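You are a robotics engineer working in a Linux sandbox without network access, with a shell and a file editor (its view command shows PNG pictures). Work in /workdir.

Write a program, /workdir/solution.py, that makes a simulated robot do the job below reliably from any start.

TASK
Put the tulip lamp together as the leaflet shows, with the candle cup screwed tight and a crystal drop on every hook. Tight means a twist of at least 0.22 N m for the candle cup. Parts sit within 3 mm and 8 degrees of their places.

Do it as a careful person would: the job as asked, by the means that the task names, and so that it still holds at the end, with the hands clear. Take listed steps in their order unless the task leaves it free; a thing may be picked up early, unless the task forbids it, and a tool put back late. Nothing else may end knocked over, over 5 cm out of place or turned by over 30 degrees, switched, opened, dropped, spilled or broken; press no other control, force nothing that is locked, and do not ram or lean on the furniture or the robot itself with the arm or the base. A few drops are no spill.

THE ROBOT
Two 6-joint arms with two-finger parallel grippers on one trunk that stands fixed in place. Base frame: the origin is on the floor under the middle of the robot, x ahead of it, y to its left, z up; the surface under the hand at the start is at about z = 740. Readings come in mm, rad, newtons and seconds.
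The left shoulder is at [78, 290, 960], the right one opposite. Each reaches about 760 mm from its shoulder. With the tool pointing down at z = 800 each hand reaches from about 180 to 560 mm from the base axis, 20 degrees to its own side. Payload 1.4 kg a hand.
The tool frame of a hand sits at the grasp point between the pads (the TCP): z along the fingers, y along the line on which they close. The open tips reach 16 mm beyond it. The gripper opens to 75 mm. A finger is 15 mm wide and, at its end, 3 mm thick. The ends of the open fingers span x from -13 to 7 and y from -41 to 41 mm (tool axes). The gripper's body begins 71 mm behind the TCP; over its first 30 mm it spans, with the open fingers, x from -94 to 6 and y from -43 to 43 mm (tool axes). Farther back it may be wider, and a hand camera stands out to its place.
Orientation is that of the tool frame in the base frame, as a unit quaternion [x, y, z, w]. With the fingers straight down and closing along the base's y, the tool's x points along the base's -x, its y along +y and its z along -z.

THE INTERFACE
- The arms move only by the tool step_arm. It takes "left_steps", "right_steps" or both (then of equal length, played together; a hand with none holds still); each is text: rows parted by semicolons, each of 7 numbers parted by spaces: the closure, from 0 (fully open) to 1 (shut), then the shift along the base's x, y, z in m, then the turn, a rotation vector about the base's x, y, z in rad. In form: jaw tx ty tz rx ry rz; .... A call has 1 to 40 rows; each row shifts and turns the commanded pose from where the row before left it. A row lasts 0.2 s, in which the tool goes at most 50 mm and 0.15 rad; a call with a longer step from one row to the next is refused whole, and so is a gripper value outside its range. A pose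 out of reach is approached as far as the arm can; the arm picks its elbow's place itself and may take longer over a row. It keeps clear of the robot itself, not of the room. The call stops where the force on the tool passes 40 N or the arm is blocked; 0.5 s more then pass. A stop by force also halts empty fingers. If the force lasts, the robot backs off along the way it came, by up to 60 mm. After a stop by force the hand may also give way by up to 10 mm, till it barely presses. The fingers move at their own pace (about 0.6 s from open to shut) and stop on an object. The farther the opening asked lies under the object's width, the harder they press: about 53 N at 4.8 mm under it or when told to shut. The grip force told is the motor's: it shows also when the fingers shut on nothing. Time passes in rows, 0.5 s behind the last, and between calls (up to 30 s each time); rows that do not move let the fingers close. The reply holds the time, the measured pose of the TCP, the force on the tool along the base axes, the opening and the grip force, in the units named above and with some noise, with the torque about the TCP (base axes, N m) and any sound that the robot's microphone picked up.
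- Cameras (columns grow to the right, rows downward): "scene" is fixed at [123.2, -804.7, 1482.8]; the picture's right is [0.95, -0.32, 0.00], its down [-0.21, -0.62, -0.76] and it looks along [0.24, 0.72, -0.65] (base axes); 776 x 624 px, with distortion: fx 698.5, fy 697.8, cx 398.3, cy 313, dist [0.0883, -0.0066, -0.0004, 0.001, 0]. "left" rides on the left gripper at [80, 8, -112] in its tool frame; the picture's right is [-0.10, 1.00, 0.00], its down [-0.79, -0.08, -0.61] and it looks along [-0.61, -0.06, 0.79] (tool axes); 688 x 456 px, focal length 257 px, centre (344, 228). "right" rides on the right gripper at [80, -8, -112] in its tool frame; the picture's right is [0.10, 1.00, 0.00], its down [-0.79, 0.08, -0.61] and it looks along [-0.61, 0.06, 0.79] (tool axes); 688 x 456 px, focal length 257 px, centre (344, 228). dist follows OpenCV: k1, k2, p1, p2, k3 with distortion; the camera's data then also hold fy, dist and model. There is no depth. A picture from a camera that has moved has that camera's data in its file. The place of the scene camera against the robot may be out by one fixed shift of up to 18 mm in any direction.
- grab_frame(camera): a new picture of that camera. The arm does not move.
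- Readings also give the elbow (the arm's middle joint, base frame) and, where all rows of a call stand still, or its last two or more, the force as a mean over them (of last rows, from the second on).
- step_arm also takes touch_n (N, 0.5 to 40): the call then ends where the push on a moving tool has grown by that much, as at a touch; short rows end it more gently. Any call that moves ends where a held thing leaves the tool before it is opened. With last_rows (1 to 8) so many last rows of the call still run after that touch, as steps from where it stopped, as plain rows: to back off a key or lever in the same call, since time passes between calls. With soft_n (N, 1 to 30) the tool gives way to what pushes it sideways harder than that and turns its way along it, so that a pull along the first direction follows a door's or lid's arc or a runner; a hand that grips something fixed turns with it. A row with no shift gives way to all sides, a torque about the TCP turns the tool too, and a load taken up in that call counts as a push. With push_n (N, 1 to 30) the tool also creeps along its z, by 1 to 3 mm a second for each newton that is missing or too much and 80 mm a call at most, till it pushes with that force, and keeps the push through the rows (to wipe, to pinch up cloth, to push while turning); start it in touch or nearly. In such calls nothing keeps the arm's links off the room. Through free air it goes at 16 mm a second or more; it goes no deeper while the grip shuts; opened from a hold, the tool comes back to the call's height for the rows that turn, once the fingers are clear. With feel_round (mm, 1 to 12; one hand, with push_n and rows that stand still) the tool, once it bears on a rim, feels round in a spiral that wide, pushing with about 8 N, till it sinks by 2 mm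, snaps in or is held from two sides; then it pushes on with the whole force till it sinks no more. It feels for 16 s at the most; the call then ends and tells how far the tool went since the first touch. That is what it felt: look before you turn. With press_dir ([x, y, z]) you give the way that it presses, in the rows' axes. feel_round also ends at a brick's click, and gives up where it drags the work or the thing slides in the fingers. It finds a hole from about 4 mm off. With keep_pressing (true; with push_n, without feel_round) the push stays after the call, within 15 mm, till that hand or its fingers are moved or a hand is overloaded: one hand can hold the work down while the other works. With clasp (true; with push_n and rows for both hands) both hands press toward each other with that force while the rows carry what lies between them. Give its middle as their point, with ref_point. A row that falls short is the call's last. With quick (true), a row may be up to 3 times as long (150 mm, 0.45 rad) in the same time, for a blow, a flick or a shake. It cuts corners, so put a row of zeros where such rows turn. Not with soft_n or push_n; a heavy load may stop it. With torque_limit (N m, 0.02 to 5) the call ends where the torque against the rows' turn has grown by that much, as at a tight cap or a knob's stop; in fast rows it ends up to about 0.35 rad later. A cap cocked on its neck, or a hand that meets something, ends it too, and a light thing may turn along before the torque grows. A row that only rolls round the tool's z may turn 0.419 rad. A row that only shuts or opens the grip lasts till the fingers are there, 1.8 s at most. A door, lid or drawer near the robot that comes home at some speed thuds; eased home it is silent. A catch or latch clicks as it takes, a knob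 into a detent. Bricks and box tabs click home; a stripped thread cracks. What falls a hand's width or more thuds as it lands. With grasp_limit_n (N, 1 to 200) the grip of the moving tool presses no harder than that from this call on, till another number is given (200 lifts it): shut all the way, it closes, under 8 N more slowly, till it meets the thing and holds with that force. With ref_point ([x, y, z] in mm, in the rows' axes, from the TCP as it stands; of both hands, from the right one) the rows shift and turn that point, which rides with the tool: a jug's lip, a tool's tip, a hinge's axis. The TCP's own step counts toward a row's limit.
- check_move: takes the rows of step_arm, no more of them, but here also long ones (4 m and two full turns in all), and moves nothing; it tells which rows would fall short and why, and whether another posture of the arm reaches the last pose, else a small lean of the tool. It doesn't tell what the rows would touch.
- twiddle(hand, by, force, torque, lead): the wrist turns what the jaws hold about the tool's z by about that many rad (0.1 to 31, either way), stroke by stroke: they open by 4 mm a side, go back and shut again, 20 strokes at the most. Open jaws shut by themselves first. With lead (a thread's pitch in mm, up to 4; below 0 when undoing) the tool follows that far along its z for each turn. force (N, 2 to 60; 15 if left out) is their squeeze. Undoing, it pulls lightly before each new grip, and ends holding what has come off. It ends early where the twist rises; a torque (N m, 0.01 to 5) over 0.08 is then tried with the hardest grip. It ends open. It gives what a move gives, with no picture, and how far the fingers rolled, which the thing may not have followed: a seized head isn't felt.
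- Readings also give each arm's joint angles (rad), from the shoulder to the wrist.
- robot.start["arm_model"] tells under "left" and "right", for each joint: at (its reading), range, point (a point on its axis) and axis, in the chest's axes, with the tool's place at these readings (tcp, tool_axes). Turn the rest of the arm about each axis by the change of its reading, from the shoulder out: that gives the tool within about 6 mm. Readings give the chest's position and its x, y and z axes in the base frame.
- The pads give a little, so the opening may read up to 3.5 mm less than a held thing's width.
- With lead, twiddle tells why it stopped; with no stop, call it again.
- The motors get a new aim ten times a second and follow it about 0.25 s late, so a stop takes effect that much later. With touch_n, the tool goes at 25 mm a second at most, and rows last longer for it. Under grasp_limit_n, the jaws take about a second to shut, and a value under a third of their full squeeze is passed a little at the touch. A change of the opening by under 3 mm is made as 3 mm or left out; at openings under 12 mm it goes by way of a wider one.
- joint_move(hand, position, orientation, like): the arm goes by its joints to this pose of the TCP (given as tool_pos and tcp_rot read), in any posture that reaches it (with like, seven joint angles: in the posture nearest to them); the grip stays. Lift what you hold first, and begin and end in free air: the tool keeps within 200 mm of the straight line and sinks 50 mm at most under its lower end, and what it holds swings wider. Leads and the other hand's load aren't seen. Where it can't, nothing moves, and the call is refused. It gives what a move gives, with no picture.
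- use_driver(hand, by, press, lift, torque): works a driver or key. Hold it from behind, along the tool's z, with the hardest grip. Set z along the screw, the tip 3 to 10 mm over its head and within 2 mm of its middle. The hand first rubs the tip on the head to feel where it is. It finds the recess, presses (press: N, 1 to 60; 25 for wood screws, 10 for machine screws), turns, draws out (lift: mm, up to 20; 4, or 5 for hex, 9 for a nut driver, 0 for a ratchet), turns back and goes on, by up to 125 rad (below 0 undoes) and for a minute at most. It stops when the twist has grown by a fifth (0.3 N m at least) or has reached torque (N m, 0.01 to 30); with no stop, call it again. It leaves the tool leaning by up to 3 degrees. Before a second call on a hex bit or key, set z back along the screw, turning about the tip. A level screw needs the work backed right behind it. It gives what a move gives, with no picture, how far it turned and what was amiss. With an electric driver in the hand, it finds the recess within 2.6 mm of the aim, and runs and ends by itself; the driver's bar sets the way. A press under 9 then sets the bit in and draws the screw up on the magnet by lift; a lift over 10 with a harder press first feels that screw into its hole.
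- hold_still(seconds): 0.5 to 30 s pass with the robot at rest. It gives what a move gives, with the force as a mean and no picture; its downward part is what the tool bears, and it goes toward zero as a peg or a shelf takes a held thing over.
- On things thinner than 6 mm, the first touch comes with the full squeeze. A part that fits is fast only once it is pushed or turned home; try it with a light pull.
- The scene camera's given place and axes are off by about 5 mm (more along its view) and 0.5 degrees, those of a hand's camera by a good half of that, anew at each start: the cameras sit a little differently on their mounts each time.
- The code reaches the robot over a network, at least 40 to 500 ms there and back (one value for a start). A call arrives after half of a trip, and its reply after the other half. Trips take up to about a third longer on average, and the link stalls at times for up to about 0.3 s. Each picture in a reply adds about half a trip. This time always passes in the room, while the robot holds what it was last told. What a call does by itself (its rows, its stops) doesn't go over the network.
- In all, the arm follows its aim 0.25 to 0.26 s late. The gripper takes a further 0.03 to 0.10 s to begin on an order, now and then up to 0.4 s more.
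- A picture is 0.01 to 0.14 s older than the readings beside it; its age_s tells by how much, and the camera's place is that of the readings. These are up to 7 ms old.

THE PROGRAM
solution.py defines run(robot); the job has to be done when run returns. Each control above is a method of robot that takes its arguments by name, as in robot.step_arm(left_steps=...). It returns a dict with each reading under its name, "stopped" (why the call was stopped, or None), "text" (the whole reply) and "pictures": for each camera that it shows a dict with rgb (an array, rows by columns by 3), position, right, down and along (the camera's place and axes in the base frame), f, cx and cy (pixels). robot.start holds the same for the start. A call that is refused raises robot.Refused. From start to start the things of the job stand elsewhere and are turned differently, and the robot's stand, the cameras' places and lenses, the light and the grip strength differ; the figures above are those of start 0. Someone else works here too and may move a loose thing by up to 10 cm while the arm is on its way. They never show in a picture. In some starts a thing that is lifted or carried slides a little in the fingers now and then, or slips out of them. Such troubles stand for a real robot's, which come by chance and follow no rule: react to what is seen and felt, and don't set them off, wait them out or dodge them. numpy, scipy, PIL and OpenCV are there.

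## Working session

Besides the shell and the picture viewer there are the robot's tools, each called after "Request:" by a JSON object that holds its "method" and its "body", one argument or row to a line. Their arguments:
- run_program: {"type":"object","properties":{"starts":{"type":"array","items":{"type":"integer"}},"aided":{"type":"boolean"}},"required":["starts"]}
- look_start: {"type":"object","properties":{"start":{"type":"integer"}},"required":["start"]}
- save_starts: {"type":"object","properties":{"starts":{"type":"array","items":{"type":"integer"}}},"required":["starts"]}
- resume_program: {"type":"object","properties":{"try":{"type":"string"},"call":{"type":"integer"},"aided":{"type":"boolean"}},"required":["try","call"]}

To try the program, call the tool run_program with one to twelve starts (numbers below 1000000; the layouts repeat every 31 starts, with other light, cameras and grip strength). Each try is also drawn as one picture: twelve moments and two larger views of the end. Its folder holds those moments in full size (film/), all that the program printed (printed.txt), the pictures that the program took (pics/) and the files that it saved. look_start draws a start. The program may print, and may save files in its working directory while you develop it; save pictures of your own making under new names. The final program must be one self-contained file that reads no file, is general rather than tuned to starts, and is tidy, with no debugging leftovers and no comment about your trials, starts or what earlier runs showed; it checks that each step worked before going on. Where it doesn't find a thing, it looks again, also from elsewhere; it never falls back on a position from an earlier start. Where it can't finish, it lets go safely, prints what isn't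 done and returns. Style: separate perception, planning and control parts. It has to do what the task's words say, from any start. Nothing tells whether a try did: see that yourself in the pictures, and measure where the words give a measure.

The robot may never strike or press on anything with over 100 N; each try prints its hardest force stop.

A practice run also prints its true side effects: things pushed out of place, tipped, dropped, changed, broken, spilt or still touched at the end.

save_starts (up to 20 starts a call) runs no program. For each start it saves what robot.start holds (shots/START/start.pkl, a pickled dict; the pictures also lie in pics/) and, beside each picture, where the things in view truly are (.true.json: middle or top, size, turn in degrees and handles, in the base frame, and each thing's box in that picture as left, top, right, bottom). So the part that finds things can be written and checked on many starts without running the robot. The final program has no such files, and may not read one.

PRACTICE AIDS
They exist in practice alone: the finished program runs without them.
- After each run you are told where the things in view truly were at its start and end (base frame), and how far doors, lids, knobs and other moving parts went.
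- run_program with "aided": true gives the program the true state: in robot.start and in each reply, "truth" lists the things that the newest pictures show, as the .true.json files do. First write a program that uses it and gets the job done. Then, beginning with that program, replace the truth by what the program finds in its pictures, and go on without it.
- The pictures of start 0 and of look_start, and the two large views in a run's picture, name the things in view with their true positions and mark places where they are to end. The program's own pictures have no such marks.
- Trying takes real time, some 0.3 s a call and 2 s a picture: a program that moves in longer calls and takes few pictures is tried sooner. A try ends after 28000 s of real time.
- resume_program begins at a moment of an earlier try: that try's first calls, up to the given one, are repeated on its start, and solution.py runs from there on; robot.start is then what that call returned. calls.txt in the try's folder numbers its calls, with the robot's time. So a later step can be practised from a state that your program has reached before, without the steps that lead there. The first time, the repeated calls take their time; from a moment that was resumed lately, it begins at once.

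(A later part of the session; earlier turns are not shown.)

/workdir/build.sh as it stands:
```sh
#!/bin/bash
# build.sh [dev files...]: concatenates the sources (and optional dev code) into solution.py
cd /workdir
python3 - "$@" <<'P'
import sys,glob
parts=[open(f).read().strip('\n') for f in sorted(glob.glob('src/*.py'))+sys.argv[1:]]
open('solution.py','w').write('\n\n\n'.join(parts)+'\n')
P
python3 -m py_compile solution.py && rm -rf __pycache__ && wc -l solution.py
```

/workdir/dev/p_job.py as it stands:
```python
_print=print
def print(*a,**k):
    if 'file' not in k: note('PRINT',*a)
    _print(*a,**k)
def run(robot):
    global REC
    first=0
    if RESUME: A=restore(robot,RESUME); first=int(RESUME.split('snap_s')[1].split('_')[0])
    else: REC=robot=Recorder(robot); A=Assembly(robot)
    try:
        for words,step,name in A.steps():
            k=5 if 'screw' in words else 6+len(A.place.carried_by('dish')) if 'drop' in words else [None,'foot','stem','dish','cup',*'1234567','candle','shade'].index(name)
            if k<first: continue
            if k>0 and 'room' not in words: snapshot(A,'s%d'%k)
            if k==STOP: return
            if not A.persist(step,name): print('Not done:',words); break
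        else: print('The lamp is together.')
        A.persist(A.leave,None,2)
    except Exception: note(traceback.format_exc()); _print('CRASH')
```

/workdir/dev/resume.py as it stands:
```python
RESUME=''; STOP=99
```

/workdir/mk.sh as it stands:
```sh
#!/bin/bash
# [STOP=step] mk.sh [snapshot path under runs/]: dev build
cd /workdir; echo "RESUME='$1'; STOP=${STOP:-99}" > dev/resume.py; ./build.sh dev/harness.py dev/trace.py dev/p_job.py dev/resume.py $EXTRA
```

```bash
cd /workdir && cat src/50_planning.py
```

```text
# ======================================================================
# Planning: room to move
# ======================================================================

AMPLE = 30.0                    # gaps wider than this are all the same
ARM_GUARD, TRUNK_GUARD = 36.0, 8.0      # what the robot itself keeps between its parts
RAISING = np.array([0, -1.0, 0.15, 0.6, 0, 0])      # a change of posture that lifts the hand


def gap(a, b, guard=0.0):
    """The gap between two solids, each a shape with its pose, less a guard."""
    (shape_a, T_a), (shape_b, T_b), ample = a, b, AMPLE + guard
    least = np.linalg.norm(apply(T_a, shape_a.middle) - apply(T_b, shape_b.middle)) - shape_a.size - shape_b.size
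    if least < ample:
        a_in_b = inverse(T_b) @ T_a
        least = shape_b.distance(apply(a_in_b, shape_a.middle)[None], np.inf)[0] - shape_a.size
        if least < ample:
            least = min(shape_b.distance(apply(a_in_b, shape_a.cloud), ample).min(),
                        shape_a.distance(apply(inverse(a_in_b), shape_b.cloud), ample).min())
    return least - guard


def height_over_table(solid):
    shape, T = solid
    return (shape.cloud @ T[2, :3]).min() + T[2, 3] - TABLE_Z


def load_of(hand):
    """What a hand holds, as a shape with its pose in the tool frame."""
    return hand.held and (hand.held.shape, hand.held.frame.local())


def arm_solids(hand, q, opening, load=None):
    """The fingers, palm, camera, wrist, forearm, upper arm and, if any, the load."""
    T = hand.tool_at(q)
    links = hand.kinematics.link_solids(hand.calibration.true_joints(q))[::-1]
    return ([(finger_shape(round(opening)), T), (PALM, T), (STALK, T)] + links
            + ([(load[0], T @ load[1])] if load else []))


def present_solids(hand):
    return arm_solids(hand, hand.q, hand.opening, load_of(hand))


class Clearance:
    """Measures how far one arm, with its load, keeps from everything else.

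    The fingers may touch the things in `felt`, the load those in `met`; both may brush those in `grazed`.
    """

    def __init__(self, place, hand, opening, load=None, felt=(), met=(), grazed=(), absent=(), other_arm=()):
        self.hand, self.opening, self.load = hand, opening, load
        self.felt, self.met, self.grazed, self.other_arm = felt, met, grazed, list(other_arm)
        self.things = {name: (body.shape, body.frame.world()) for name, body in place.things.items()
                       if name not in absent and all(body is not each.held for each in place.hands)}

    def gaps(self, q):
        for k, solid in enumerate(arm_solids(self.hand, q, self.opening, self.load)):
            for name in ["table", *self.things]:
                if name not in (self.felt if k == 0 else self.met if k == 6 else ()):
                    width = height_over_table(solid) if name == "table" else gap(solid, self.things[name])
                    if width < -2 or k not in (0, 6) or name not in self.grazed:
                        yield width
            yield from (gap(solid, other, ARM_GUARD) for other in self.other_arm)
            yield from (gap(solid, (part, np.eye(4)), TRUNK_GUARD) for part in TRUNK if k not in (4, 5))

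    def __call__(self, q, needed=-np.inf):
        """The least gap at a posture; the search ends at one under `needed`."""
        least = AMPLE
        for width in self.gaps(q):
            least = min(least, width)
            if least < needed:
                break
        return least

    def least(self, postures, needed):
        least = AMPLE
        for q in postures:
            least = least if least < needed else min(least, self(q, needed))
        return least


def joint_distance(a, b):
    return np.linalg.norm((b - a) * (1.3, 1.3, 1.0, 0.7, 0.6, 0.35))


def densified(corners, step=0.045):
    """The postures along straight pieces in joint space, without the first."""
    return [q for a, b in zip(corners, corners[1:]) for q in np.linspace(a, b, int(joint_distance(a, b) / step) + 2)[1:]]


def straight(start, end, step=8.0):
    """The poses along the straight way from one to another, without the first."""
    d = difference(start, end)
    count = int(max(np.linalg.norm(d[:3]), 100 * np.linalg.norm(d[3:])) / step) + 1
    return [blend(start, end, k / count) for k in range(1, count + 1)]


def detour(is_free, start, goal):
    """The corners of a way that is found by growing a random tree from either end, or None."""
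    dice, trees = np.random.default_rng(0), [[[start]], [[goal]]]
    for count in range(70):
        target = (start + dice.uniform() * (goal - start) + dice.uniform(0, 0.6) * RAISING
                  + dice.normal(0, (0.3, 0.25, 0.3, 0.4, 0.4, 0.3)))
        for tree in trees[::1 if count % 2 else -1]:
            branch = min(tree, key=lambda corners: joint_distance(corners[-1], target))
            tree.append(branch + list(takewhile(is_free, densified([branch[-1], target])))[-1:])
            target = tree[-1][-1]
        if joint_distance(trees[0][-1][-1], trees[1][-1][-1]) < 1e-6:
            corners = trees[0][-1] + trees[1][-1][-2::-1]
            for k in range(len(corners) - 2, 0, -1):
                if all(map(is_free, densified([corners[k - 1], corners[k + 1]]))):
                    del corners[k]
            return corners
    return None


def route(clearance, goal):
    """A free way from the present posture to another, or None. It may be as tight as its ends only near them."""
    start = clearance.hand.q
    ends = [(q, clearance(q) - 1.5) for q in (start, goal)]
    plain = [[]] + [vias for lift in (0.12, 0.25, 0.45) for vias in (
        [goal + lift * RAISING], [start + lift * RAISING], [start + lift * RAISING, goal + lift * RAISING])]

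    def is_free(margin, q):
        needed = min(margin, *(room + 25 * joint_distance(q, end) for end, room in ends))
        return clearance.hand.kinematics.slack(q) > 0 and clearance(q, needed) >= needed
    for margin in (22, 12, 6):
        for vias in plain:
            path = densified([start] + vias + [goal])
            if all(is_free(margin, q) for q in path[2::3] + path[0::3] + path[1::3]):
                return path
        corners = margin < 22 and detour(partial(is_free, margin), start, goal)
        if corners:
            return densified(corners)
    return None


def strain(hand, q):
    """How much a posture is to be avoided; infinite if it can't be had."""
    slack = hand.kinematics.slack(q)
    if slack < 0.06:
        return np.inf
    return 0.1 / slack + 0.6 * (q[4] - np.pi / 2) ** 2 + 0.08 * q[5] ** 2


def crowding(least_gap, needed=3.0):
    return np.inf if least_gap < needed else 8 / least_gap


def crampedness(room):
    return (np.maximum(130 - room, 0) / 45) ** 2


def cheapest(candidates, surcharge):
    """The best of some (cost, item) pairs, once a surcharge is added, which is worked out for promising ones only."""
    best_cost, best = np.inf, None
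    for cost, item in sorted(candidates, key=lambda candidate: candidate[0]):
        if cost + 0.5 >= best_cost:
            break
        cost += surcharge(item)
        if cost < best_cost:
            best_cost, best = cost, item
    return best_cost, best


# ======================================================================
# Planning: where to take hold and how to put down
# ======================================================================

# The tool's pose on an upright part, the fingers' opening before and at the grip, a cost,
# and by how much the closing fingers tip the part over toward the hand.
Hold = namedtuple("Hold", "tool opening width cost scoop", defaults=[np.eye(4)])
Pick = namedtuple("Pick", "hand hold tool")         # the tool's pose is in the part's frame
Way = namedtuple("Way", "cost start goal")          # two poses between which a part goes straight to its place
Errand = namedtuple("Errand", "name ways met")      # a part, the ways to its place, and what it may touch there
STANDOFF = 50.0
CREEP = 25.0                                        # how far the lamp may wander as the cup is tightened
CUP_GRIP = 28.0                                     # the height at which the fingers hold the cup


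def hold_on_axis(height, tilt, pad=(0, 0, 0), aside=0):
    """The tool pose that has this point between the pads on the part's axis."""
    return pose(UP * height, tool_axes(aside * DEG, tilt * DEG)) @ pose(-np.array(pad, float))


def pinch_on_rim(swing, side):
    """The tool pose that has the shade's flared lip between the pads, swung in the plane of that lip."""
    flare = rotation([0, -SHADE_FLARE, 0]) @ np.diag([-1.0, 1, -1]) @ rotation(UP * side * 90 * DEG)
    return pose((-SHADE_LIP[0], 0, SHADE_LIP[1]), flare @ rotation([0, swing * DEG, 0])) @ pose((-swing / 20, 0, -9.5))


def rim_holds():
    """Pinches of the shade's lip. Swung any farther, the broad back of the inner finger would ride on the rim."""
    return [Hold(pinch_on_rim(swing, side), 26, 5, 0.5 * (swing / 30) ** 2) for swing in (0, 15, 30, -25) for side in (1, -1)]


def holds_of(kind):
    if kind == "foot":
        return [Hold(hold_on_axis(122, tilt), 45, 7.8, abs(tilt - 25) / 60) for tilt in (0, 15, 30, 45, 60, 70)]
    if kind == "stem":
        return [Hold(hold_on_axis(56, tilt, (0, 0, 4)), 68, 37.5, abs(tilt - 40) / 50) for tilt in (15, 30, 40, 50, 60, 68)]
    if kind == "dish":
        return [Hold(hold_on_axis(6.5, tilt, (tilt / 14, 0, 12.5)), 48, 32, (tilt / 40) ** 2) for tilt in range(0, 51, 10)]
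    if kind == "cup":
        return [Hold(hold_on_axis(CUP_GRIP, tilt, (0, 0, 7)), 75, 55, tilt / 30) for tilt in (0, 15, 30, 45, 55)]
    if kind == "candle":
        return [Hold(hold_on_axis(52, tilt, (0, 0, 4)), 48, 20, abs(tilt - 35) / 50) for tilt in (15, 25, 35, 45, 55, 65)]
    if kind == "drop":
        return [Hold(hold_on_axis(38, tilt, (0, 0, 7), aside), 30, 14.5, abs(tilt - 55) / 20 + abs(aside) / 25)
                for tilt in (34, 41, 48, 55) for aside in (0, 15, -15, 30, -30, 45, -45)]
    return rim_holds()


def far_holds_of(kind):
    """Holds that don't suit the lamp, but are good for fetching a part nearer or for turning it."""
    if kind == "drop":
        return [Hold(hold_on_axis(38, tilt, (0, 0, 7), aside + 22.5), 30, 14.5, tilt / 60)
                for tilt in (0, 15, 30) for aside in (0, 45, 90, 135)]
    if kind == "dish":
        return [Hold(shifted(hold_on_axis(6.5, tilt, (2, 0, 11.5)), (-HOOK[1, 0] - 1, 0, 0)), 24, 2.4, 2 + tilt / 60)
                for tilt in (40, 48)]
    if kind == "shade":
        pinches = [(pinch_on_rim(0, side), -side * scoop * DEG) for side in (1, -1) for scoop in (14, 26, 38)]
        return [Hold(tool @ scoop, 30, 5, 2 + 3 * abs(angle), scoop) for tool, angle in pinches
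                for scoop in [turned(np.eye(4), (angle, 0, 0), np.array([0, 0, 9.5]))]]
    return []


def fallen_holds_of(kind):
    """Holds for a part that has fallen over. Narrow, shallow ones let the hand lean sideways."""
    height, width, fits = {"stem": (56, 37.5, [(58, 6), (46, 11.5)]), "candle": (45, 20, [(36, 9.5), (27, 12)]),
                           "cup": (CUP_GRIP, 55, [(72, 7)]), "shade": (9, 44, [(64, 4)]),
                           "drop": (35, 14.5, [(27, 10.5), (21, 11.5)])}[kind]
    tilts = {"cup": range(-150, 151, 15), "shade": (-150, -135, -120, -105, -90, -75, 120, 135, 150)}.get(
        kind, (-130, -120, -110, -100, -90, -80, -70, -60, -40, 50, 58, 66, 74, 82, 90, 98, 106, 114, 122, 132))
    asides = (22.5, -22.5, 67.5, -67.5) if kind == "drop" else (0,)
    holds = [Hold(hold_on_axis(height, tilt, (0, 0, depth), aside), opening, width, 12 / (opening - width))
             for (opening, depth), tilt, aside in product(fits, tilts, asides)]
    return holds + rim_holds() * (kind == "shade")


def backed_off(tool, distance=STANDOFF):
    return shifted(tool, -distance * tool[:3, 2])


def drawn_back(hand, tool, distance=STANDOFF):
    """The tool backed off, and tilted outward if the arm is too short for that."""
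    tool = backed_off(tool, distance)
    axis = unit(np.cross(tool[:3, 3] - hand.base(), UP))
    for tilt in np.linspace(0, distance / 150, 6):
        tilted = turned(tool, tilt * axis, tool[:3, 3])
        if hand.kinematics.slack(hand.posture_for(tilted)) > 0.05:
            return tilted
    return tool


def drawn_in(hand, tool):
    """The tool moved toward the arm's base, if the arm is too short for it as it is."""
    nearer = [shifted(tool, distance * unit((hand.base() - tool[:3, 3]) * (1, 1, 0))) for distance in range(0, 41, 4)]
    return next((T for T in nearer if hand.kinematics.slack(hand.posture_for(T)) > 0.02), tool)


def on_cup(T, hold, turn):
    return upright(T[0, 3], T[1, 3], turn, T[2, 3]) @ hold.tool


def longest_run(flags):
    """The indices of the longest unbroken stretch of true flags that lie on a circle."""
    best, run = [], []
    for k in list(range(len(flags))) * 2:
        run = (run + [k])[-len(flags):] if flags[k] else []
        best = max(best, run, key=len)
    return best


def share_hidden(eye, points, solids):
    return np.any([shape.hides(apply(inverse(T), eye), apply(inverse(T), points)) for shape, T in solids], axis=0).mean()


def spaced(spots, costs, count, spacing=40.0):
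    """The cheapest places that keep a distance from each other, as (cost, place) pairs."""
    kept = []
    for k in np.argsort(costs):
        if len(kept) < count and all(np.linalg.norm(spots[k] - other) > spacing for _, other in kept):
            kept.append((costs[k], spots[k]))
    return kept


class Planner:
    """Chooses holds, places and viewpoints."""

    def __init__(self, place):
        self.place = place

    # ---- errands

    @staticmethod
    def lowered(name, goal, rise, met=(), turns=range(0, 360, 10)):
        goals = [goal @ upright(0, 0, turn * DEG, 0) for turn in turns]
        return Errand(name, [Way(0, shifted(each, rise * UP), each) for each in goals], met)

    def onto_table(self, name, spot):
        return self.lowered(name, upright(*spot[:2]), 30)

    def onto_lamp(self, name, leans=(6,)):
        """The shade has to be lifted so high that it may begin leaning toward an arm, by one of these angles."""
        goal = self.place.pose("foot") @ pose(SEATS[name] * UP)
        errand = self.lowered(name, goal, TOPS[name] + 18 - SEATS[name], self.place.family("foot"))
        axes = [unit(np.cross(goal[:3, 3] - hand.base(), UP)) for hand in self.place.hands if name == "shade"]
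        leaning = [Way(angle / 2, turned(way.start, angle * DEG * axis, way.start[:3, 3]), way.goal)
                   for way, angle, axis in product(errand.ways, leans, axes)]
        return errand._replace(ways=errand.ways + leaning)

    @staticmethod
    def onto_hook(name, hooks):
        attitudes = [((twist / 9) ** 2 + tip / 8, rotation([0, tip * DEG, 0]) @ rotation(UP * (turn + twist) * DEG))
                     for turn in (0, 180) for twist in (0, -5, 5, -14, 14) for tip in (0, 7, 14)]
        return Errand(name, [Way(cost, at_hook(hook, attitude, HOOK[2] + (22, 1)), at_hook(hook, attitude))
< truncated lines 320-339 >
...       for cost, errand in self.putting_down(hand.held.name, [hand], True) for short in (0, 8, 16)]
        return cheapest(errands, lambda errand: self.put(errand, hand, hand.held.frame.local(), hand.hold.opening)[0])[1]

    def fetching(self, name, making_way_for=None):
        """The errand that brings a part to where it is best taken anew for the lamp, or None."""
        fallen, holds = rest_tilt(name, self.place.pose(name)) > 0, self.holds_for(name, far=True)

        def surcharge(errand):
            cost, later = self.pick(errand, holds)[0], self.supposing(name, errand.ways[0].goal)
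            if cost == np.inf or making_way_for and not later.can_lift(making_way_for):
                return np.inf
            return max(cost + min(later.pick_to_fit(name)[0], 30 if fallen else np.inf) - 9, 0)
        return cheapest(self.putting_down(name, self.place.hands, fallen), surcharge)[1]

    def clearing(self, name):
        """The errand that takes away a loose part which keeps the hands from this one, or None."""
        errands = (self.fetching(other, name) for other in self.place.loose_parts(name) if self.without([other]).can_lift(name))
        return next(filter(None, errands), None)

    def hemmed_in(self, creep):
        """The last parts, if the lamp with its drops would touch them or keep the hands off, were it this much nearer."""
        names, foot = [], self.place.pose("foot")
        for name in ("candle", "shade"):
            T = self.place.pose(name)
            toward = (T - foot)[:3, 3] * (1, 1, 0)
            lamp, alone = shifted(foot, creep * unit(toward)), self.without(self.place.loose_parts(name))
            if np.linalg.norm(toward) < 220 and (gap((SHAPES[name], T), (SHAPES["lamp"], lamp)) < 3
                                                 or not alone.supposing("lamp", lamp).can_lift(name)):
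                names.append(name)
        return names

    def rise_to_clear(self, name):
        """How far to lift a part so that it is free of the table, the rack or the lamp."""
        T = self.place.pose(name)
        offset = (T - self.place.pose("foot"))[:3, 3]
        if name in TOPS and np.hypot(*offset[:2]) < 25:
            return max(TOPS[name] + 18 - offset[2], 1)
        wanted = 47 if lean(T) > 1 else 32
        return np.clip(wanted + 5 - height_over_table((self.place.things[name].shape, T)), 1, wanted)

    def way_out(self, name):
        """The poses through which a held part gets free of the hook, or of whatever else it is at."""
        place, T = self.place, self.place.pose(name)
        if kind_of(name) == "drop":
            hook = place.hook(place.hook_near(T))
            eye = apply(inverse(hook) @ T, EYE_HEIGHT * UP)[::2]
            if np.linalg.norm(eye - HOOK[1]) < 20:
                along = [HOOK[1]] * bool(eye[0] < HOOK[1, 0] + 3) + [HOOK[2] + (2, 1)]
                points = along if place.is_threaded(name) else [(HOOK[2, 0] + 12, eye[1])]
                return [at_hook(hook, (inverse(hook) @ T)[:3, :3], point) for point in points + [HOOK[2] + (22, 1)]]
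        return [shifted(T, self.rise_to_clear(name) * UP)]

    # ---- taking and putting

    def holds_for(self, name, far=False):
        kind = kind_of(name)
        return fallen_holds_of(kind) if rest_tilt(name, self.place.pose(name)) else holds_of(kind) + far_holds_of(kind) * far

    def pick(self, errand, holds=None):
        """The best way to take a part for an errand, with its cost."""
        place, name, T = self.place, errand.name, self.place.pose(errand.name)
        candidates, later, grazed = [], {}, ["table"] + ["rack"] * (rest_tilt(name, T) > 0)
        for hand, hold in product(place.hands, holds or self.holds_for(name)):
            step = 180 if kind_of(name) == "drop" else 60 if hold.width < 3 else 10
            for turn in range(0, 360, step):
                tool = upright(0, 0, turn * DEG, 0) @ hold.tool
                candidates.append((strain(hand, hand.posture_for(T @ tool)) + hold.cost, Pick(hand, hold, tool)))

        def surcharge(pick):
            hand, hold, tool = pick.hand, pick.hold, T @ pick.tool
            if later.get((hand, id(hold))) == np.inf:
                return np.inf
            clearance = Clearance(place, hand, hold.opening, felt=[name], grazed=grazed)
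            postures = [hand.posture_for(each) for each in (tool, drawn_back(hand, tool, 25), drawn_back(hand, tool))]
            if min(hand.kinematics.slack(q) for q in postures + [hand.posture_for(shifted(tool, 30 * UP))]) < 0.03:
                return np.inf
            cost = crowding(clearance.least(postures, 3)) + self.drawbacks(name, hand, tool)
            if cost < np.inf and errand.ways and (hand, id(hold)) not in later:
                later[hand, id(hold)] = self.put(errand, hand, hold.scoop @ inverse(hold.tool), hold.opening)[0] - 0.3
            return cost + later.get((hand, id(hold)), 0)
        return cheapest(candidates, surcharge)

    def drawbacks(self, name, hand, tool):
        """The cost of the trunk hiding a part from the hand that nears it, and of like approaches having failed."""
        points = apply(self.place.pose(name), self.place.things[name].shape.cloud[::7])
        hidden = max(share_hidden(apply(backed_off(tool, way), CAMERA_PLACE), points, TRUNK_SCREENS[:1]) for way in (0, STANDOFF))
        failures = [difference(tool, failed) for whose, failed in self.place.failed_approaches if whose is hand]
        return 6 * hidden + 2.5 * sum(np.linalg.norm(d[:3]) < 25 and np.linalg.norm(d[3:]) < 25 * DEG for d in failures)

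    def put(self, errand, hand, grip, opening):
        """The best way for a part that has the pose `grip` in the hand, with its cost."""
        load, back = (self.place.things[errand.name].shape, grip), inverse(grip)
        clearance = Clearance(self.place, hand, opening, load, met=errand.met, grazed=["table"], absent=[errand.name])

        def postures(way):
            return [hand.posture_for(T @ back) for T in (way.goal, way.start)]
        ahead = [way for way in errand.ways if (way.goal - way.start)[:3, 3] @ (way.goal @ back)[:3, 2] > 0
                 and strain(hand, hand.posture_for(way.goal @ back)) < np.inf]
        return cheapest([(way.cost + max(strain(hand, q) for q in postures(way)), way) for way in ahead],
                        lambda way: crowding(clearance.least(postures(way), 2), 2))

    def turning(self, wanted):
        """A hand and hold that turn the cup clockwise, with the turn to begin at and the longest stroke."""
        T, step = self.place.pose("cup"), 10 * DEG
        candidates = []
        for hand, hold in product(self.place.hands, holds_of("cup")):
            postures = [hand.posture_for(on_cup(T, hold, k * step)) for k in range(36)]
            run = longest_run([strain(hand, q) < 2.2 for q in postures])
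            if len(run) > 3:
                candidates.append((hold.cost + max(wanted / step / len(run), 1), (hand, hold, postures, run)))

        def surcharge(candidate):
            hand, hold, postures, run = candidate
            clearance = Clearance(self.place, hand, hold.opening, felt=["cup"])
            before, run[:] = len(run), longest_run([k in run and clearance(postures[k], 6) >= 6 for k in range(36)])
            return max(wanted / step / len(run), 1) - max(wanted / step / before, 1) if len(run) > 3 else np.inf
        best = cheapest(candidates, surcharge)[1]
        if best is None:
            return None
        hand, hold, _, run = best
        stroke = min(wanted, (len(run) - 1) * step)
        return hand, hold, run[0] * step + ((len(run) - 1) * step + stroke) / 2, stroke

    def without(self, names):
        """A planner for the workplace as it would be without these things."""
        place = self.place.imagined()
        for name in names:
            del place.things[name]
        return Planner(place)

    def bare(self):
        return self.without(self.place.carried_by("dish"))

    def can_lift(self, name):
        return self.pick(Errand(name, [], ()), self.holds_for(name, far=True))[1] is not None

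    def pick_to_fit(self, name):
        """The best way to take a part for the lamp, with its cost, were the lamp turned to suit."""
        if kind_of(name) != "drop":
            return self.pick(self.onto_lamp(name))
        return self.bare().pick(self.onto_hook(name, [self.place.hook(0, turn * DEG) for turn in range(0, 360, 20)]))

    def next_drop(self):
        """Of the drops that don't hang yet, the nearest one that can be taken, else the nearest, with the cost."""
        names = sorted(self.place.unhung(), key=lambda name: self.place.pose(name)[0, 3])
        costs = ((name, self.pick_to_fit(name)[0]) for name in names)
        return next((each for each in costs if each[1] < np.inf), (names[0], np.inf))

    def turn_for(self, name):
        """How far to turn the lamp clockwise, so that a free hook suits the way in which a drop can be taken."""
        place, pick, bare, step = self.place, self.pick_to_fit(name)[1], self.bare(), 10 * DEG
        costs = np.array([bare.put(self.onto_hook(name, [place.hook(0, k * step)]), pick.hand, inverse(pick.hold.tool),
                                   pick.hold.opening)[0] for k in range(36)])
        ease = np.maximum(costs.min() + 1.0 - costs, 0) ** 0.5
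        gains = [sum(ease[(6 * number - k) % 36] for number in place.free_hooks()) for k in range(36)]
        return 0.0 if gains[0] > 0.4 else (2 + np.argmax((gains - np.arange(36) / 30)[2:])) * step

    def viewpoint(self, hand, points, beside, keep_off=(), across=None, slope=0.0):
        """A posture from which a hand's camera sees these points well: looking down by `slope`, across a line of sight."""
        place, target = self.place, np.mean(points, axis=0)
        mount = hand.calibration.mount.local()
        clearance = Clearance(place, hand, hand.opening, load_of(hand), other_arm=beside + list(keep_off))
        screens = list(clearance.things.values()) + beside + TRUNK_SCREENS
        eyes = [target + distance * (np.cos(rise) * level(azimuth) + np.sin(rise) * UP) for distance in (170, 220, 290)
                for rise in slope + np.array([8, 22, 40]) * DEG for azimuth in np.arange(0, 360, 15) * DEG]
        tools = [pose(eye, tool_axes(heading(target - eye) + aside * DEG, tilt * DEG)) @ pose(-mount[:3, 3])
                 for eye in eyes if np.hypot(*(eye - hand.base())[:2]) < 520
                 for aside, tilt in product((-32, 0, 32), (10, 30, 50, 70))]

        def cost_of(tool):
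            camera = tool @ mount
            local = apply(inverse(camera), points)
            slopes = np.abs(local[:, :2]) / np.maximum(local[:, 2:], 1)
            if (slopes > (1.1, 0.75)).any():
                return np.inf
            sight = target - camera[:3, 3]
            alike = 0 if across is None else (unit(sight * (1, 1, 0)) @ unit(across * (1, 1, 0))) ** 2
            return np.linalg.norm(sight) / 100 + 3 * alike + 1.5 * (unit(sight)[2] + 1.5 * slope) ** 2 + 0.5 * slopes.max()
        options = [(cost_of(tool), tool) for tool in tools]
        options = [(cost, hand.posture_for(tool)) for cost, tool in options if cost < np.inf]
        candidates = [(cost + strain(hand, q), q) for cost, q in options] + [(cost_of(hand.tool()) - 0.6, hand.q)]

        def surcharge(q):
            tool = hand.tool_at(q)
            eye, own = apply(tool, mount[:3, 3]), [(finger_shape(round(hand.opening), 3), tool), (PALM, tool)]
            flanks = np.vstack([points + width * unit(np.cross(target - eye, UP)) for width in (-32, 32)])
            hidden = share_hidden(eye, points + 22 * unit(eye - points), screens + own)
            return np.inf if hidden > 0.7 else 5 * hidden + 4 * share_hidden(eye, flanks, own) + crowding(clearance(q, 14), 14)
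        return cheapest([each for each in candidates if each[0] < np.inf], surcharge)[1]

    # ---- places on the table

    def free_spots(self, name):
        """Places on the table with room for a thing, the room that each has, and how far it is from each arm."""
        place, grid = self.place, Grid((260, -420), (620, 421), 15.0)
        cloud = place.things[name].shape.cloud
        radius, room = np.hypot(*cloud[:, :2].T).max(), np.full(len(grid.points), 150.0)
        for other, body in place.things.items():
            if other not in place.family(name) and all(body is not hand.held for hand in place.hands):
                local = inverse(body.frame.world())
                for z in (5, 35, 110):
                    room = np.minimum(room, body.shape.distance(apply(local, grid.points + z * UP), 150))
        if name in ("candle", "shade"):
            room = np.minimum(room, np.hypot(*(grid.points - place.pose("foot")[:3, 3])[:, :2].T) - HOOK[2, 0] - CREEP)
        good = (room > radius + 8) & (place.table.margin(grid.points) > min(radius, 60) + 12)
        spots = grid.points[good]
        return spots, room[good], np.array([np.hypot(*(spots - hand.base())[:, :2].T) for hand in place.hands])

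    def supposing(self, name, T):
        """A planner for the workplace as it would be with a thing resting there."""
        place = self.place.imagined()
        place.attach(name, None, T, loose(0, 0))
        return Planner(place)

    def lamp_spot(self):
        """Where to build: within one hand's reach from above and the other's from the side, with room."""
        spots, room, reaches = self.free_spots("foot")
        near, far = np.sort(reaches, axis=0)
        to_rack = reaches[np.argmin([np.linalg.norm(hand.base() - self.place.pose("rack")[:3, 3]) for hand in self.place.hands])]
        costs = (np.maximum(near - 385, 0) / 50 + np.maximum(near - 480, 0) / 10 + np.maximum(300 - near, 0) / 40
                 + np.maximum(far - 540, 0) / 50 + np.maximum(450 - to_rack, 0) / 15
                 + crampedness(room) + np.maximum(90 - room, 0) / 5)

        def surcharge(spot):
            moving = self.pick(self.onto_table("foot", spot))[0]
            return np.inf if moving == np.inf else self.supposing("foot", upright(*spot[:2])).hindrance()
        return cheapest(spaced(spots, costs, 10), surcharge)[1]

    def hindrance(self):
        """Build the lamp in thought, and add up the costs of the steps that aren't easy."""
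        place, total = self.place, 0.0
        for name in ("stem", "dish", "cup", "candle", "shade"):
            cost = self.pick_to_fit(name)[0]
            blocked = cost == np.inf and not self.without(place.loose_parts(name)).can_lift(name)
            total += np.clip(cost - 4, 0, 6) + 20 * blocked
            place.attach(name, place.things["foot"].frame, pose(SEATS[name] * UP), loose(0, 0))
            if name == "cup":
                total += 20 * (self.turning(210 * DEG) is None)
                total += np.clip(self.next_drop()[1] - 6, 0, 12)
                total += 5 * len(self.hemmed_in(CREEP))
        return total
```

```bash
cd /workdir && ./mk.sh
```

```text
3035 solution.py
```

Request:
{"method": "run_program", "body": {
  "starts": [319,323,328,330,313,325,333,315,329,340],
  "aided": true
}}

```text
start 319: the program ran to its end; ended at 1092 s after 518 calls; force stops 0; side effects: none; picture: runs/049_start319/film.png
truly, at the start (base frame, mm): lamp foot middle [660.0, 134.0, 816.0], turned 143.0 degrees; lamp stem middle [580.0, -64.0, 790.0], turned 144.0 degrees; drip dish middle [441.0, 47.0, 747.0], turned 126.0 degrees; crystal drop middle [389.0, -169.0, 782.0], turned 5.0 degrees; crystal drop middle [395.0, -239.0, 782.0], turned 5.0 degrees; crystal drop middle [401.0, -309.0, 782.0], turned 5.0 degrees; crystal drop middle [459.0, -163.0, 782.0], turned 5.0 degrees; crystal drop middle [465.0, -233.0, 782.0], turned 5.0 degrees; crystal drop middle [471.0, -303.0, 782.0], turned 5.0 degrees; stub candle middle [507.0, 255.0, 780.0], turned 172.0 degrees; tulip shade middle [391.0, 246.0, 801.0], turned -164.0 degrees; candle cup middle [389.0, 353.0, 760.0], turned 53.0 degrees; prism rack middle [430.0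, -236.0, 754.0], turned -85.0 degrees; candle block middle [510.0, 440.0, 752.0], turned -90.0 degrees
truly, at the end (base frame, mm): lamp foot middle [588.0, 131.0, 816.0], turned 97.0 degrees; lamp stem middle [588.0, 131.0, 820.0], turned 114.0 degrees; drip dish middle [588.0, 131.0, 877.0], turned 97.0 degrees; crystal drop middle [594.0, 73.0, 839.0], turned 97.0 degrees; crystal drop middle [641.0, 108.0, 839.0], turned 158.0 degrees; crystal drop middle [635.0, 165.0, 839.0], turned -143.0 degrees; crystal drop middle [582.0, 189.0, 839.0], turned -82.0 degrees; crystal drop middle [535.0, 153.0, 839.0], turned -22.0 degrees; crystal drop middle [542.0, 96.0, 839.0], turned 37.0 degrees; stub candle middle [588.0, 131.0, 943.0], turned -116.0 degrees; tulip shade middle [589.0, 132.0, 964.0], turned 121.0 degrees; candle cup middle [588.0, 131.0, 900.0], turned 30.0 degrees; prism rack middle [430.0, -236.0, 754.0], turned -85.0 degrees; candle block middle [510.0, 440.0, 752.0], turned -90.0 degrees
The lamp is together.

start 323: the program ran to its end; ended at 1189 s after 505 calls; force stops 0; side effects: none; picture: runs/049_start323/film.png
truly, at the start (base frame, mm): lamp foot middle [762.0, -322.0, 816.0], turned -99.0 degrees; lamp stem middle [744.0, -202.0, 790.0], turned -5.0 degrees; drip dish middle [698.0, -21.0, 747.0], turned -21.0 degrees; crystal drop middle [497.0, -250.0, 782.0], turned -2.0 degrees; crystal drop middle [494.0, -320.0, 782.0], turned -2.0 degrees; crystal drop middle [492.0, -390.0, 782.0], turned -2.0 degrees; crystal drop middle [567.0, -252.0, 782.0], turned -2.0 degrees; crystal drop middle [564.0, -322.0, 782.0], turned -2.0 degrees; crystal drop middle [561.0, -392.0, 782.0], turned -2.0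 degrees; stub candle middle [531.0, 323.0, 780.0], turned 12.0 degrees; tulip shade middle [536.0, 88.0, 801.0], turned -71.0 degrees; candle cup middle [482.0, -72.0, 760.0], turned 148.0 degrees; prism rack middle [529.0, -321.0, 754.0], turned -92.0 degrees
truly, at the end (base frame, mm): lamp foot middle [477.0, 231.0, 816.0], turned -166.0 degrees; lamp stem middle [477.0, 230.0, 820.0], turned -60.0 degrees; drip dish middle [477.0, 230.0, 877.0], turned -110.0 degrees; crystal drop middle [440.0, 275.0, 839.0], turned -49.0 degrees; crystal drop middle [534.0, 240.0, 839.0], turned -168.0 degrees; crystal drop middle [514.0, 186.0, 839.0], turned 131.0 degrees; crystal drop middle [420.0, 222.0, 839.0], turned 10.0 degrees; crystal drop middle [456.0, 176.0, 839.0], turned 69.0 degrees; stub candle middle [477.0, 231.0, 943.0], turned 7.0 degrees; tulip shade middle [478.0, 231.0, 964.0], turned -71.0 degrees; candle cup middle [477.0, 231.0, 900.0], turned 44.0 degrees; prism rack middle [528.0, -321.0, 754.0], turned -92.0 degrees; candle block middle [610.0, 290.0, 752.0], turned -90.0 degrees
The lamp is together.

start 328: the program ran to its end; ended at 1187 s after 525 calls; force stops 0; side effects: none; picture: runs/049_start328/film.png
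truly, at the start (base frame, mm): lamp foot middle [621.0, -69.0, 816.0], turned 5.0 degrees; lamp stem middle [666.0, 47.0, 790.0], turned -125.0 degrees; drip dish middle [450.0, -125.0, 747.0], turned -99.0 degrees; crystal drop middle [447.0, -265.0, 782.0], turned -7.0 degrees; crystal drop middle [439.0, -335.0, 782.0], turned -7.0 degrees; crystal drop middle [431.0, -404.0, 782.0], turned -7.0 degrees; crystal drop middle [516.0, -273.0, 782.0], turned -7.0 degrees; crystal drop middle [508.0, -343.0, 782.0], turned -7.0 degrees; crystal drop middle [500.0, -412.0, 782.0], turned -7.0 degrees; stub candle middle [454.0, 239.0, 780.0], turned 59.0 degrees; tulip shade middle [507.0, 59.0, 801.0], turned 6.0 degrees; candle cup middle [589.0, 183.0, 760.0], turned -7.0 degrees; prism rack middle [474.0, -339.0, 754.0], turned -97.0 degrees
truly, at the end (base frame, mm): lamp foot middle [415.0, 356.0, 816.0], turned -101.0 degrees; lamp stem middle [415.0, 357.0, 820.0], turned 125.0 degrees; drip dish middle [415.0, 357.0, 877.0], turned 179.0 degrees; crystal drop middle [445.0, 406.0, 839.0], turned -121.0 degrees; crystal drop middle [473.0, 355.0, 839.0], turned 180.0 degrees; crystal drop middle [443.0, 306.0, 839.0], turned 121.0 degrees; crystal drop middle [384.0, 307.0, 839.0], turned 59.0 degrees; crystal drop middle [357.0, 358.0, 839.0], turned -1.0 degrees; stub candle middle [415.0, 356.0, 943.0], turned 15.0 degrees; tulip shade middle [414.0, 356.0, 964.0], turned 43.0 degrees; candle cup middle [415.0, 356.0, 900.0], turned -83.0 degrees; prism rack middle [473.0, -339.0, 754.0], turned -97.0 degrees; candle block middle [560.0, 340.0, 752.0], turned -90.0 degrees
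Trouble: the dish slipped out
The lamp is together.

start 330: the program ran to its end; ended at 1143 s after 485 calls; force stops 0; side effects: none; picture: runs/049_start330/film.png
truly, at the start (base frame, mm): lamp foot middle [593.0, -75.0, 816.0], turned 91.0 degrees; lamp stem middle [676.0, 70.0, 790.0], turned 15.0 degrees; drip dish middle [422.0, -38.0, 747.0], turned -163.0 degrees; crystal drop middle [446.0, -240.0, 782.0], turned -3.0 degrees; crystal drop middle [442.0, -310.0, 782.0], turned -3.0 degrees; crystal drop middle [438.0, -380.0, 782.0], turned -3.0 degrees; crystal drop middle [516.0, -244.0, 782.0], turned -3.0 degrees; crystal drop middle [512.0, -314.0, 782.0], turned -3.0 degrees; crystal drop middle [508.0, -384.0, 782.0], turned -3.0 degrees; stub candle middle [418.0, 354.0, 780.0], turned -94.0 degrees; tulip shade middle [503.0, 226.0, 801.0], turned -19.0 degrees; candle cup middle [372.0, 220.0, 760.0], turned -178.0 degrees; candle block middle [510.0, 390.0, 752.0], turned -90.0 degrees; prism rack middle [477.0, -312.0, 754.0], turned -93.0 degrees
truly, at the end (base frame, mm): lamp foot middle [398.0, 110.0, 816.0], turned 22.0 degrees; lamp stem middle [398.0, 110.0, 820.0], turned -91.0 degrees; drip dish middle [398.0, 109.0, 877.0], turned 100.0 degrees; crystal drop middle [388.0, 166.0, 839.0], turned -79.0 degrees; crystal drop middle [442.0, 147.0, 839.0], turned -138.0 degrees; crystal drop middle [453.0, 89.0, 839.0], turned 161.0 degrees; crystal drop middle [409.0, 52.0, 839.0], turned 100.0 degrees; crystal drop middle [354.0, 72.0, 839.0], turned 41.0 degrees; crystal drop middle [344.0, 129.0, 839.0], turned -19.0 degrees; tulip shade middle [399.0, 110.0, 964.0], turned -35.0 degrees; candle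 cup middle [398.0, 110.0, 900.0], turned 87.0 degrees; prism rack middle [476.0, -312.0, 754.0], turned -93.0 degrees; candle block middle [510.0, 390.0, 752.0], turned -90.0 degrees
The lamp is together.

start 313: the program ran to its end; ended at 1087 s after 509 calls; force stops 0; side effects: none; picture: runs/049_start313/film.png
truly, at the start (base frame, mm): lamp foot middle [481.0, -65.0, 816.0], turned -78.0 degrees; lamp stem middle [656.0, -22.0, 790.0], turned 131.0 degrees; drip dish middle [455.0, 140.0, 747.0], turned 60.0 degrees; crystal drop middle [426.0, -296.0, 782.0], turned 19.0 degrees; crystal drop middle [449.0, -362.0, 782.0], turned 19.0 degrees; crystal drop middle [471.0, -428.0, 782.0], turned 19.0 degrees; crystal drop middle [492.0, -273.0, 782.0], turned 19.0 degrees; crystal drop middle [515.0, -339.0, 782.0], turned 19.0 degrees; crystal drop middle [538.0, -405.0, 782.0], turned 19.0 degrees; stub candle middle [661.0, 170.0, 780.0], turned -17.0 degrees; tulip shade middle [658.0, 261.0, 801.0], turned 162.0 degrees; candle cup middle [418.0, 368.0, 760.0], turned 74.0 degrees; candle block middle [510.0, 340.0, 752.0], turned -90.0 degrees; prism rack middle [482.0, -350.0, 754.0], turned -71.0 degrees
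truly, at the end (base frame, mm): lamp foot middle [461.0, -56.0, 816.0], turned -142.0 degrees; lamp stem middle [460.0, -56.0, 820.0], turned 69.0 degrees; drip dish middle [461.0, -56.0, 877.0], turned -31.0 degrees; crystal drop middle [511.0, -27.0, 839.0], turned -151.0 degrees; crystal drop middle [462.0, 2.0, 839.0], turned -92.0 degrees; crystal drop middle [411.0, -26.0, 839.0], turned -30.0 degrees; crystal drop middle [409.0, -83.0, 839.0], turned 29.0 degrees; crystal drop middle [460.0, -114.0, 839.0], turned 89.0 degrees; stub candle middle [461.0, -56.0, 943.0], turned -87.0 degrees; tulip shade middle [462.0, -56.0, 964.0], turned 155.0 degrees; candle cup middle [461.0, -56.0, 900.0], turned -59.0 degrees; prism rack middle [482.0, -350.0, 754.0], turned -71.0 degrees; candle block middle [510.0, 340.0, 752.0], turned -90.0 degrees
Trouble: the candle doesn't sit in its place
The lamp is together.

start 325: the program ran to its end; ended at 1013 s after 457 calls; force stops 0; side effects: none; picture: runs/049_start325/film.png
truly, at the start (base frame, mm): lamp foot middle [668.0, 19.0, 816.0], turned 140.0 degrees; lamp stem middle [524.0, -138.0, 790.0], turned 111.0 degrees; drip dish middle [386.0, -85.0, 747.0], turned 144.0 degrees; crystal drop middle [373.0, -283.0, 782.0], turned 23.0 degrees; crystal drop middle [401.0, -347.0, 782.0], turned 23.0 degrees; crystal drop middle [428.0, -412.0, 782.0], turned 23.0 degrees; crystal drop middle [438.0, -255.0, 782.0], turned 23.0 degrees; crystal drop middle [465.0, -320.0, 782.0], turned 23.0 degrees; crystal drop middle [493.0, -384.0, 782.0], turned 23.0 degrees; stub candle middle [510.0, -6.0, 780.0], turned 20.0 degrees; tulip shade middle [395.0, 264.0, 801.0], turned -57.0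 degrees; candle cup middle [457.0, 92.0, 760.0], turned 97.0 degrees; prism rack middle [433.0, -333.0, 754.0], turned -67.0 degrees; candle block middle [510.0, 340.0, 752.0], turned -90.0 degrees
truly, at the end (base frame, mm): lamp foot middle [552.0, 166.0, 816.0], turned -111.0 degrees; lamp stem middle [552.0, 165.0, 820.0], turned -124.0 degrees; drip dish middle [552.0, 166.0, 877.0], turned -98.0 degrees; crystal drop middle [597.0, 130.0, 839.0], turned 143.0 degrees; crystal drop middle [605.0, 188.0, 839.0], turned -156.0 degrees; crystal drop middle [560.0, 223.0, 839.0], turned -95.0 degrees; crystal drop middle [506.0, 201.0, 839.0], turned -36.0 degrees; crystal drop middle [498.0, 143.0, 839.0], turned 22.0 degrees; crystal drop middle [544.0, 108.0, 839.0], turned 83.0 degrees; stub candle middle [552.0, 166.0, 943.0], turned 46.0 degrees; tulip shade middle [552.0, 165.0, 964.0], turned -122.0 degrees; candle cup middle [552.0, 166.0, 900.0], turned 128.0 degrees; prism rack middle [433.0, -333.0, 754.0], turned -67.0 degrees; candle block middle [510.0, 340.0, 752.0], turned -90.0 degrees
The lamp is together.

start 333: the program ran to its end; ended at 1155 s after 463 calls; force stops 0; side effects: none; picture: runs/049_start333/film.png
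truly, at the start (base frame, mm): lamp foot middle [419.0, -108.0, 816.0], turned 91.0 degrees; lamp stem middle [303.0, -118.0, 790.0], turned 118.0 degrees; drip dish middle [376.0, 60.0, 747.0], turned 83.0 degrees; crystal drop middle [386.0, -245.0, 782.0], turned 8.0 degrees; crystal drop middle [396.0, -314.0, 782.0], turned 8.0 degrees; crystal drop middle [405.0, -384.0, 782.0], turned 8.0 degrees; crystal drop middle [456.0, -236.0, 782.0], turned 8.0 degrees; crystal drop middle [465.0, -305.0, 782.0], turned 8.0 degrees; crystal drop middle [475.0, -374.0, 782.0], turned 8.0 degrees; stub candle middle [221.0, -116.0, 780.0], turned 167.0 degrees; tulip shade middle [538.0, 163.0, 801.0], turned -33.0 degrees; candle cup middle [216.0, 216.0, 760.0], turned 1.0 degrees; prism rack middle [430.0, -310.0, 754.0], turned -82.0 degrees; leaflet middle [644.0, -379.0, 873.0], turned -91.0 degrees; candle block middle [360.0, 290.0, 752.0], turned -90.0 degrees
truly, at the end (base frame, mm): lamp foot middle [478.0, -64.0, 816.0], turned 161.0 degrees; lamp stem middle [477.0, -65.0, 820.0], turned -134.0 degrees; drip dish middle [478.0, -65.0, 877.0], turned 120.0 degrees; crystal drop middle [506.0, -115.0, 839.0], turned 122.0 degrees; crystal drop middle [536.0, -65.0, 839.0], turned -179.0 degrees; crystal drop middle [507.0, -15.0, 839.0], turned -119.0 degrees; crystal drop middle [449.0, -14.0, 839.0], turned -59.0 degrees; crystal drop middle [420.0, -64.0, 839.0], turned -1.0 degrees; crystal drop middle [448.0, -115.0, 839.0], turned 58.0 degrees; stub candle middle [478.0, -65.0, 943.0], turned -88.0 degrees; tulip shade middle [478.0, -65.0, 964.0], turned -60.0 degrees; candle cup middle [478.0, -64.0, 900.0], turned -139.0 degrees; candle block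 middle [360.0, 290.0, 752.0], turned -90.0 degrees; prism rack middle [430.0, -310.0, 754.0], turned -82.0 degrees; leaflet middle [644.0, -379.0, 873.0], turned -91.0 degrees
The lamp is together.

start 315: the program ran to its end; ended at 983 s after 467 calls; force stops 0; side effects: none; picture: runs/049_start315/film.png
truly, at the start (base frame, mm): lamp foot middle [654.0, 14.0, 816.0], turned -11.0 degrees; lamp stem middle [467.0, 322.0, 790.0], turned 135.0 degrees; drip dish middle [491.0, 148.0, 747.0], turned -1.0 degrees; crystal drop middle [473.0, -238.0, 782.0], turned -6.0 degrees; crystal drop middle [465.0, -308.0, 782.0], turned -6.0 degrees; crystal drop middle [457.0, -377.0, 782.0], turned -6.0 degrees; crystal drop middle [542.0, -246.0, 782.0], turned -6.0 degrees; crystal drop middle [535.0, -315.0, 782.0], turned -6.0 degrees; crystal drop middle [527.0, -385.0, 782.0], turned -6.0 degrees; stub candle middle [659.0, 202.0, 780.0], turned 6.0 degrees; tulip shade middle [811.0, 266.0, 801.0], turned 31.0 degrees; candle cup middle [462.0, -10.0, 760.0], turned 3.0 degrees; prism rack middle [500.0, -311.0, 754.0], turned -96.0 degrees; candle block middle [560.0, 340.0, 752.0], turned -90.0 degrees
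truly, at the end (base frame, mm): lamp foot middle [493.0, -127.0, 816.0], turned 133.0 degrees; lamp stem middle [492.0, -126.0, 820.0], turned -105.0 degrees; drip dish middle [493.0, -127.0, 877.0], turned 135.0 degrees; crystal drop middle [533.0, -168.0, 839.0], turned 135.0 degrees; crystal drop middle [508.0, -71.0, 839.0], turned -104.0 degrees; crystal drop middle [549.0, -112.0, 839.0], turned -165.0 degrees; crystal drop middle [452.0, -86.0, 839.0], turned -45.0 degrees; crystal drop middle [478.0, -183.0, 839.0], turned 75.0 degrees; crystal drop middle [437.0, -141.0, 839.0], turned 14.0 degrees; stub candle middle [492.0, -127.0, 943.0], turned -27.0 degrees; tulip shade middle [494.0, -127.0, 964.0], turned 26.0 degrees; candle cup middle [493.0, -127.0, 900.0], turned 167.0 degrees; prism rack middle [499.0, -311.0, 754.0], turned -96.0 degrees; candle block middle [560.0, 340.0, 752.0], turned -90.0 degrees
The lamp is together.

start 329: the program ran to its end; ended at 1191 s after 483 calls; force stops 0; side effects: none; picture: runs/049_start329/film.png
truly, at the start (base frame, mm): lamp foot middle [482.0, -119.0, 816.0], turned -93.0 degrees; lamp stem middle [613.0, -176.0, 790.0], turned 144.0 degrees; drip dish middle [557.0, 56.0, 747.0], turned -174.0 degrees; crystal drop middle [378.0, -309.0, 782.0], turned 28.0 degrees; crystal drop middle [411.0, -370.0, 782.0], turned 28.0 degrees; crystal drop middle [445.0, -432.0, 782.0], turned 28.0 degrees; crystal drop middle [440.0, -275.0, 782.0], turned 28.0 degrees; crystal drop middle [473.0, -337.0, 782.0], turned 28.0 degrees; crystal drop middle [506.0, -399.0, 782.0], turned 28.0 degrees; stub candle middle [622.0, 303.0, 780.0], turned 173.0 degrees; tulip shade middle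 [751.0, 110.0, 801.0], turned -144.0 degrees; candle cup middle [388.0, 310.0, 760.0], turned -146.0 degrees; prism rack middle [442.0, -354.0, 754.0], turned -62.0 degrees; candle block middle [510.0, 340.0, 752.0], turned -90.0 degrees
truly, at the end (base frame, mm): lamp foot middle [393.0, 129.0, 816.0], turned -31.0 degrees; lamp stem middle [393.0, 129.0, 820.0], turned -138.0 degrees; drip dish middle [393.0, 129.0, 877.0], turned -112.0 degrees; crystal drop middle [429.0, 84.0, 839.0], turned 129.0 degrees; crystal drop middle [450.0, 138.0, 839.0], turned -171.0 degrees; crystal drop middle [356.0, 175.0, 839.0], turned -51.0 degrees; crystal drop middle [414.0, 183.0, 839.0], turned -111.0 degrees; crystal drop middle [335.0, 121.0, 839.0], turned 9.0 degrees; crystal drop middle [370.0, 76.0, 839.0], turned 68.0 degrees; stub candle middle [393.0, 129.0, 943.0], turned 155.0 degrees; tulip shade middle [394.0, 129.0, 964.0], turned -125.0 degrees; candle cup middle [393.0, 129.0, 900.0], turned -63.0 degrees; prism rack middle [442.0, -354.0, 754.0], turned -62.0 degrees; candle block middle [510.0, 340.0, 752.0], turned -90.0 degrees
The lamp is together.

start 340: the program ran to its end; ended at 1066 s after 504 calls; force stops 0; side effects: none; picture: runs/049_start340/film.png
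truly, at the start (base frame, mm): lamp foot middle [517.0, -156.0, 816.0], turned -15.0 degrees; lamp stem middle [681.0, -142.0, 790.0], turned 169.0 degrees; drip dish middle [483.0, 30.0, 747.0], turned -146.0 degrees; crystal drop middle [383.0, -400.0, 782.0], turned 36.0 degrees; crystal drop middle [425.0, -457.0, 782.0], turned 36.0 degrees; crystal drop middle [466.0, -514.0, 782.0], turned 36.0 degrees; crystal drop middle [440.0, -359.0, 782.0], turned 36.0 degrees; crystal drop middle [481.0, -416.0, 782.0], turned 36.0 degrees; crystal drop middle [523.0, -472.0, 782.0], turned 36.0 degrees; stub candle middle [580.0, 188.0, 780.0], turned -62.0 degrees; tulip shade middle [725.0, -48.0, 801.0], turned -176.0 degrees; candle cup middle [353.0, -110.0, 760.0], turned -87.0 degrees; prism rack middle [453.0, -436.0, 754.0], turned -54.0 degrees; candle block middle [510.0, 190.0, 752.0], turned -90.0 degrees
truly, at the end (base frame, mm): lamp foot middle [393.0, 239.0, 816.0], turned -81.0 degrees; lamp stem middle [393.0, 240.0, 820.0], turned 115.0 degrees; drip dish middle [393.0, 239.0, 877.0], turned 144.0 degrees; crystal drop middle [440.0, 206.0, 839.0], turned 146.0 degrees; crystal drop middle [446.0, 263.0, 839.0], turned -155.0 degrees; crystal drop middle [346.0, 273.0, 839.0], turned -35.0 degrees; crystal drop middle [399.0, 297.0, 839.0], turned -93.0 degrees; crystal drop middle [340.0, 215.0, 839.0], turned 25.0 degrees; crystal drop middle [387.0, 181.0, 839.0], turned 83.0 degrees; stub candle middle [393.0, 240.0, 943.0], turned -91.0 degrees; tulip shade middle [394.0, 239.0, 964.0], turned -163.0 degrees; candle cup middle [393.0, 239.0, 900.0], turned -111.0 degrees; prism rack middle [453.0, -436.0, 754.0], turned -54.0 degrees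; candle block middle [510.0, 190.0, 752.0], turned -90.0 degrees
Trouble: the lamp has been moved
The lamp is together.
```

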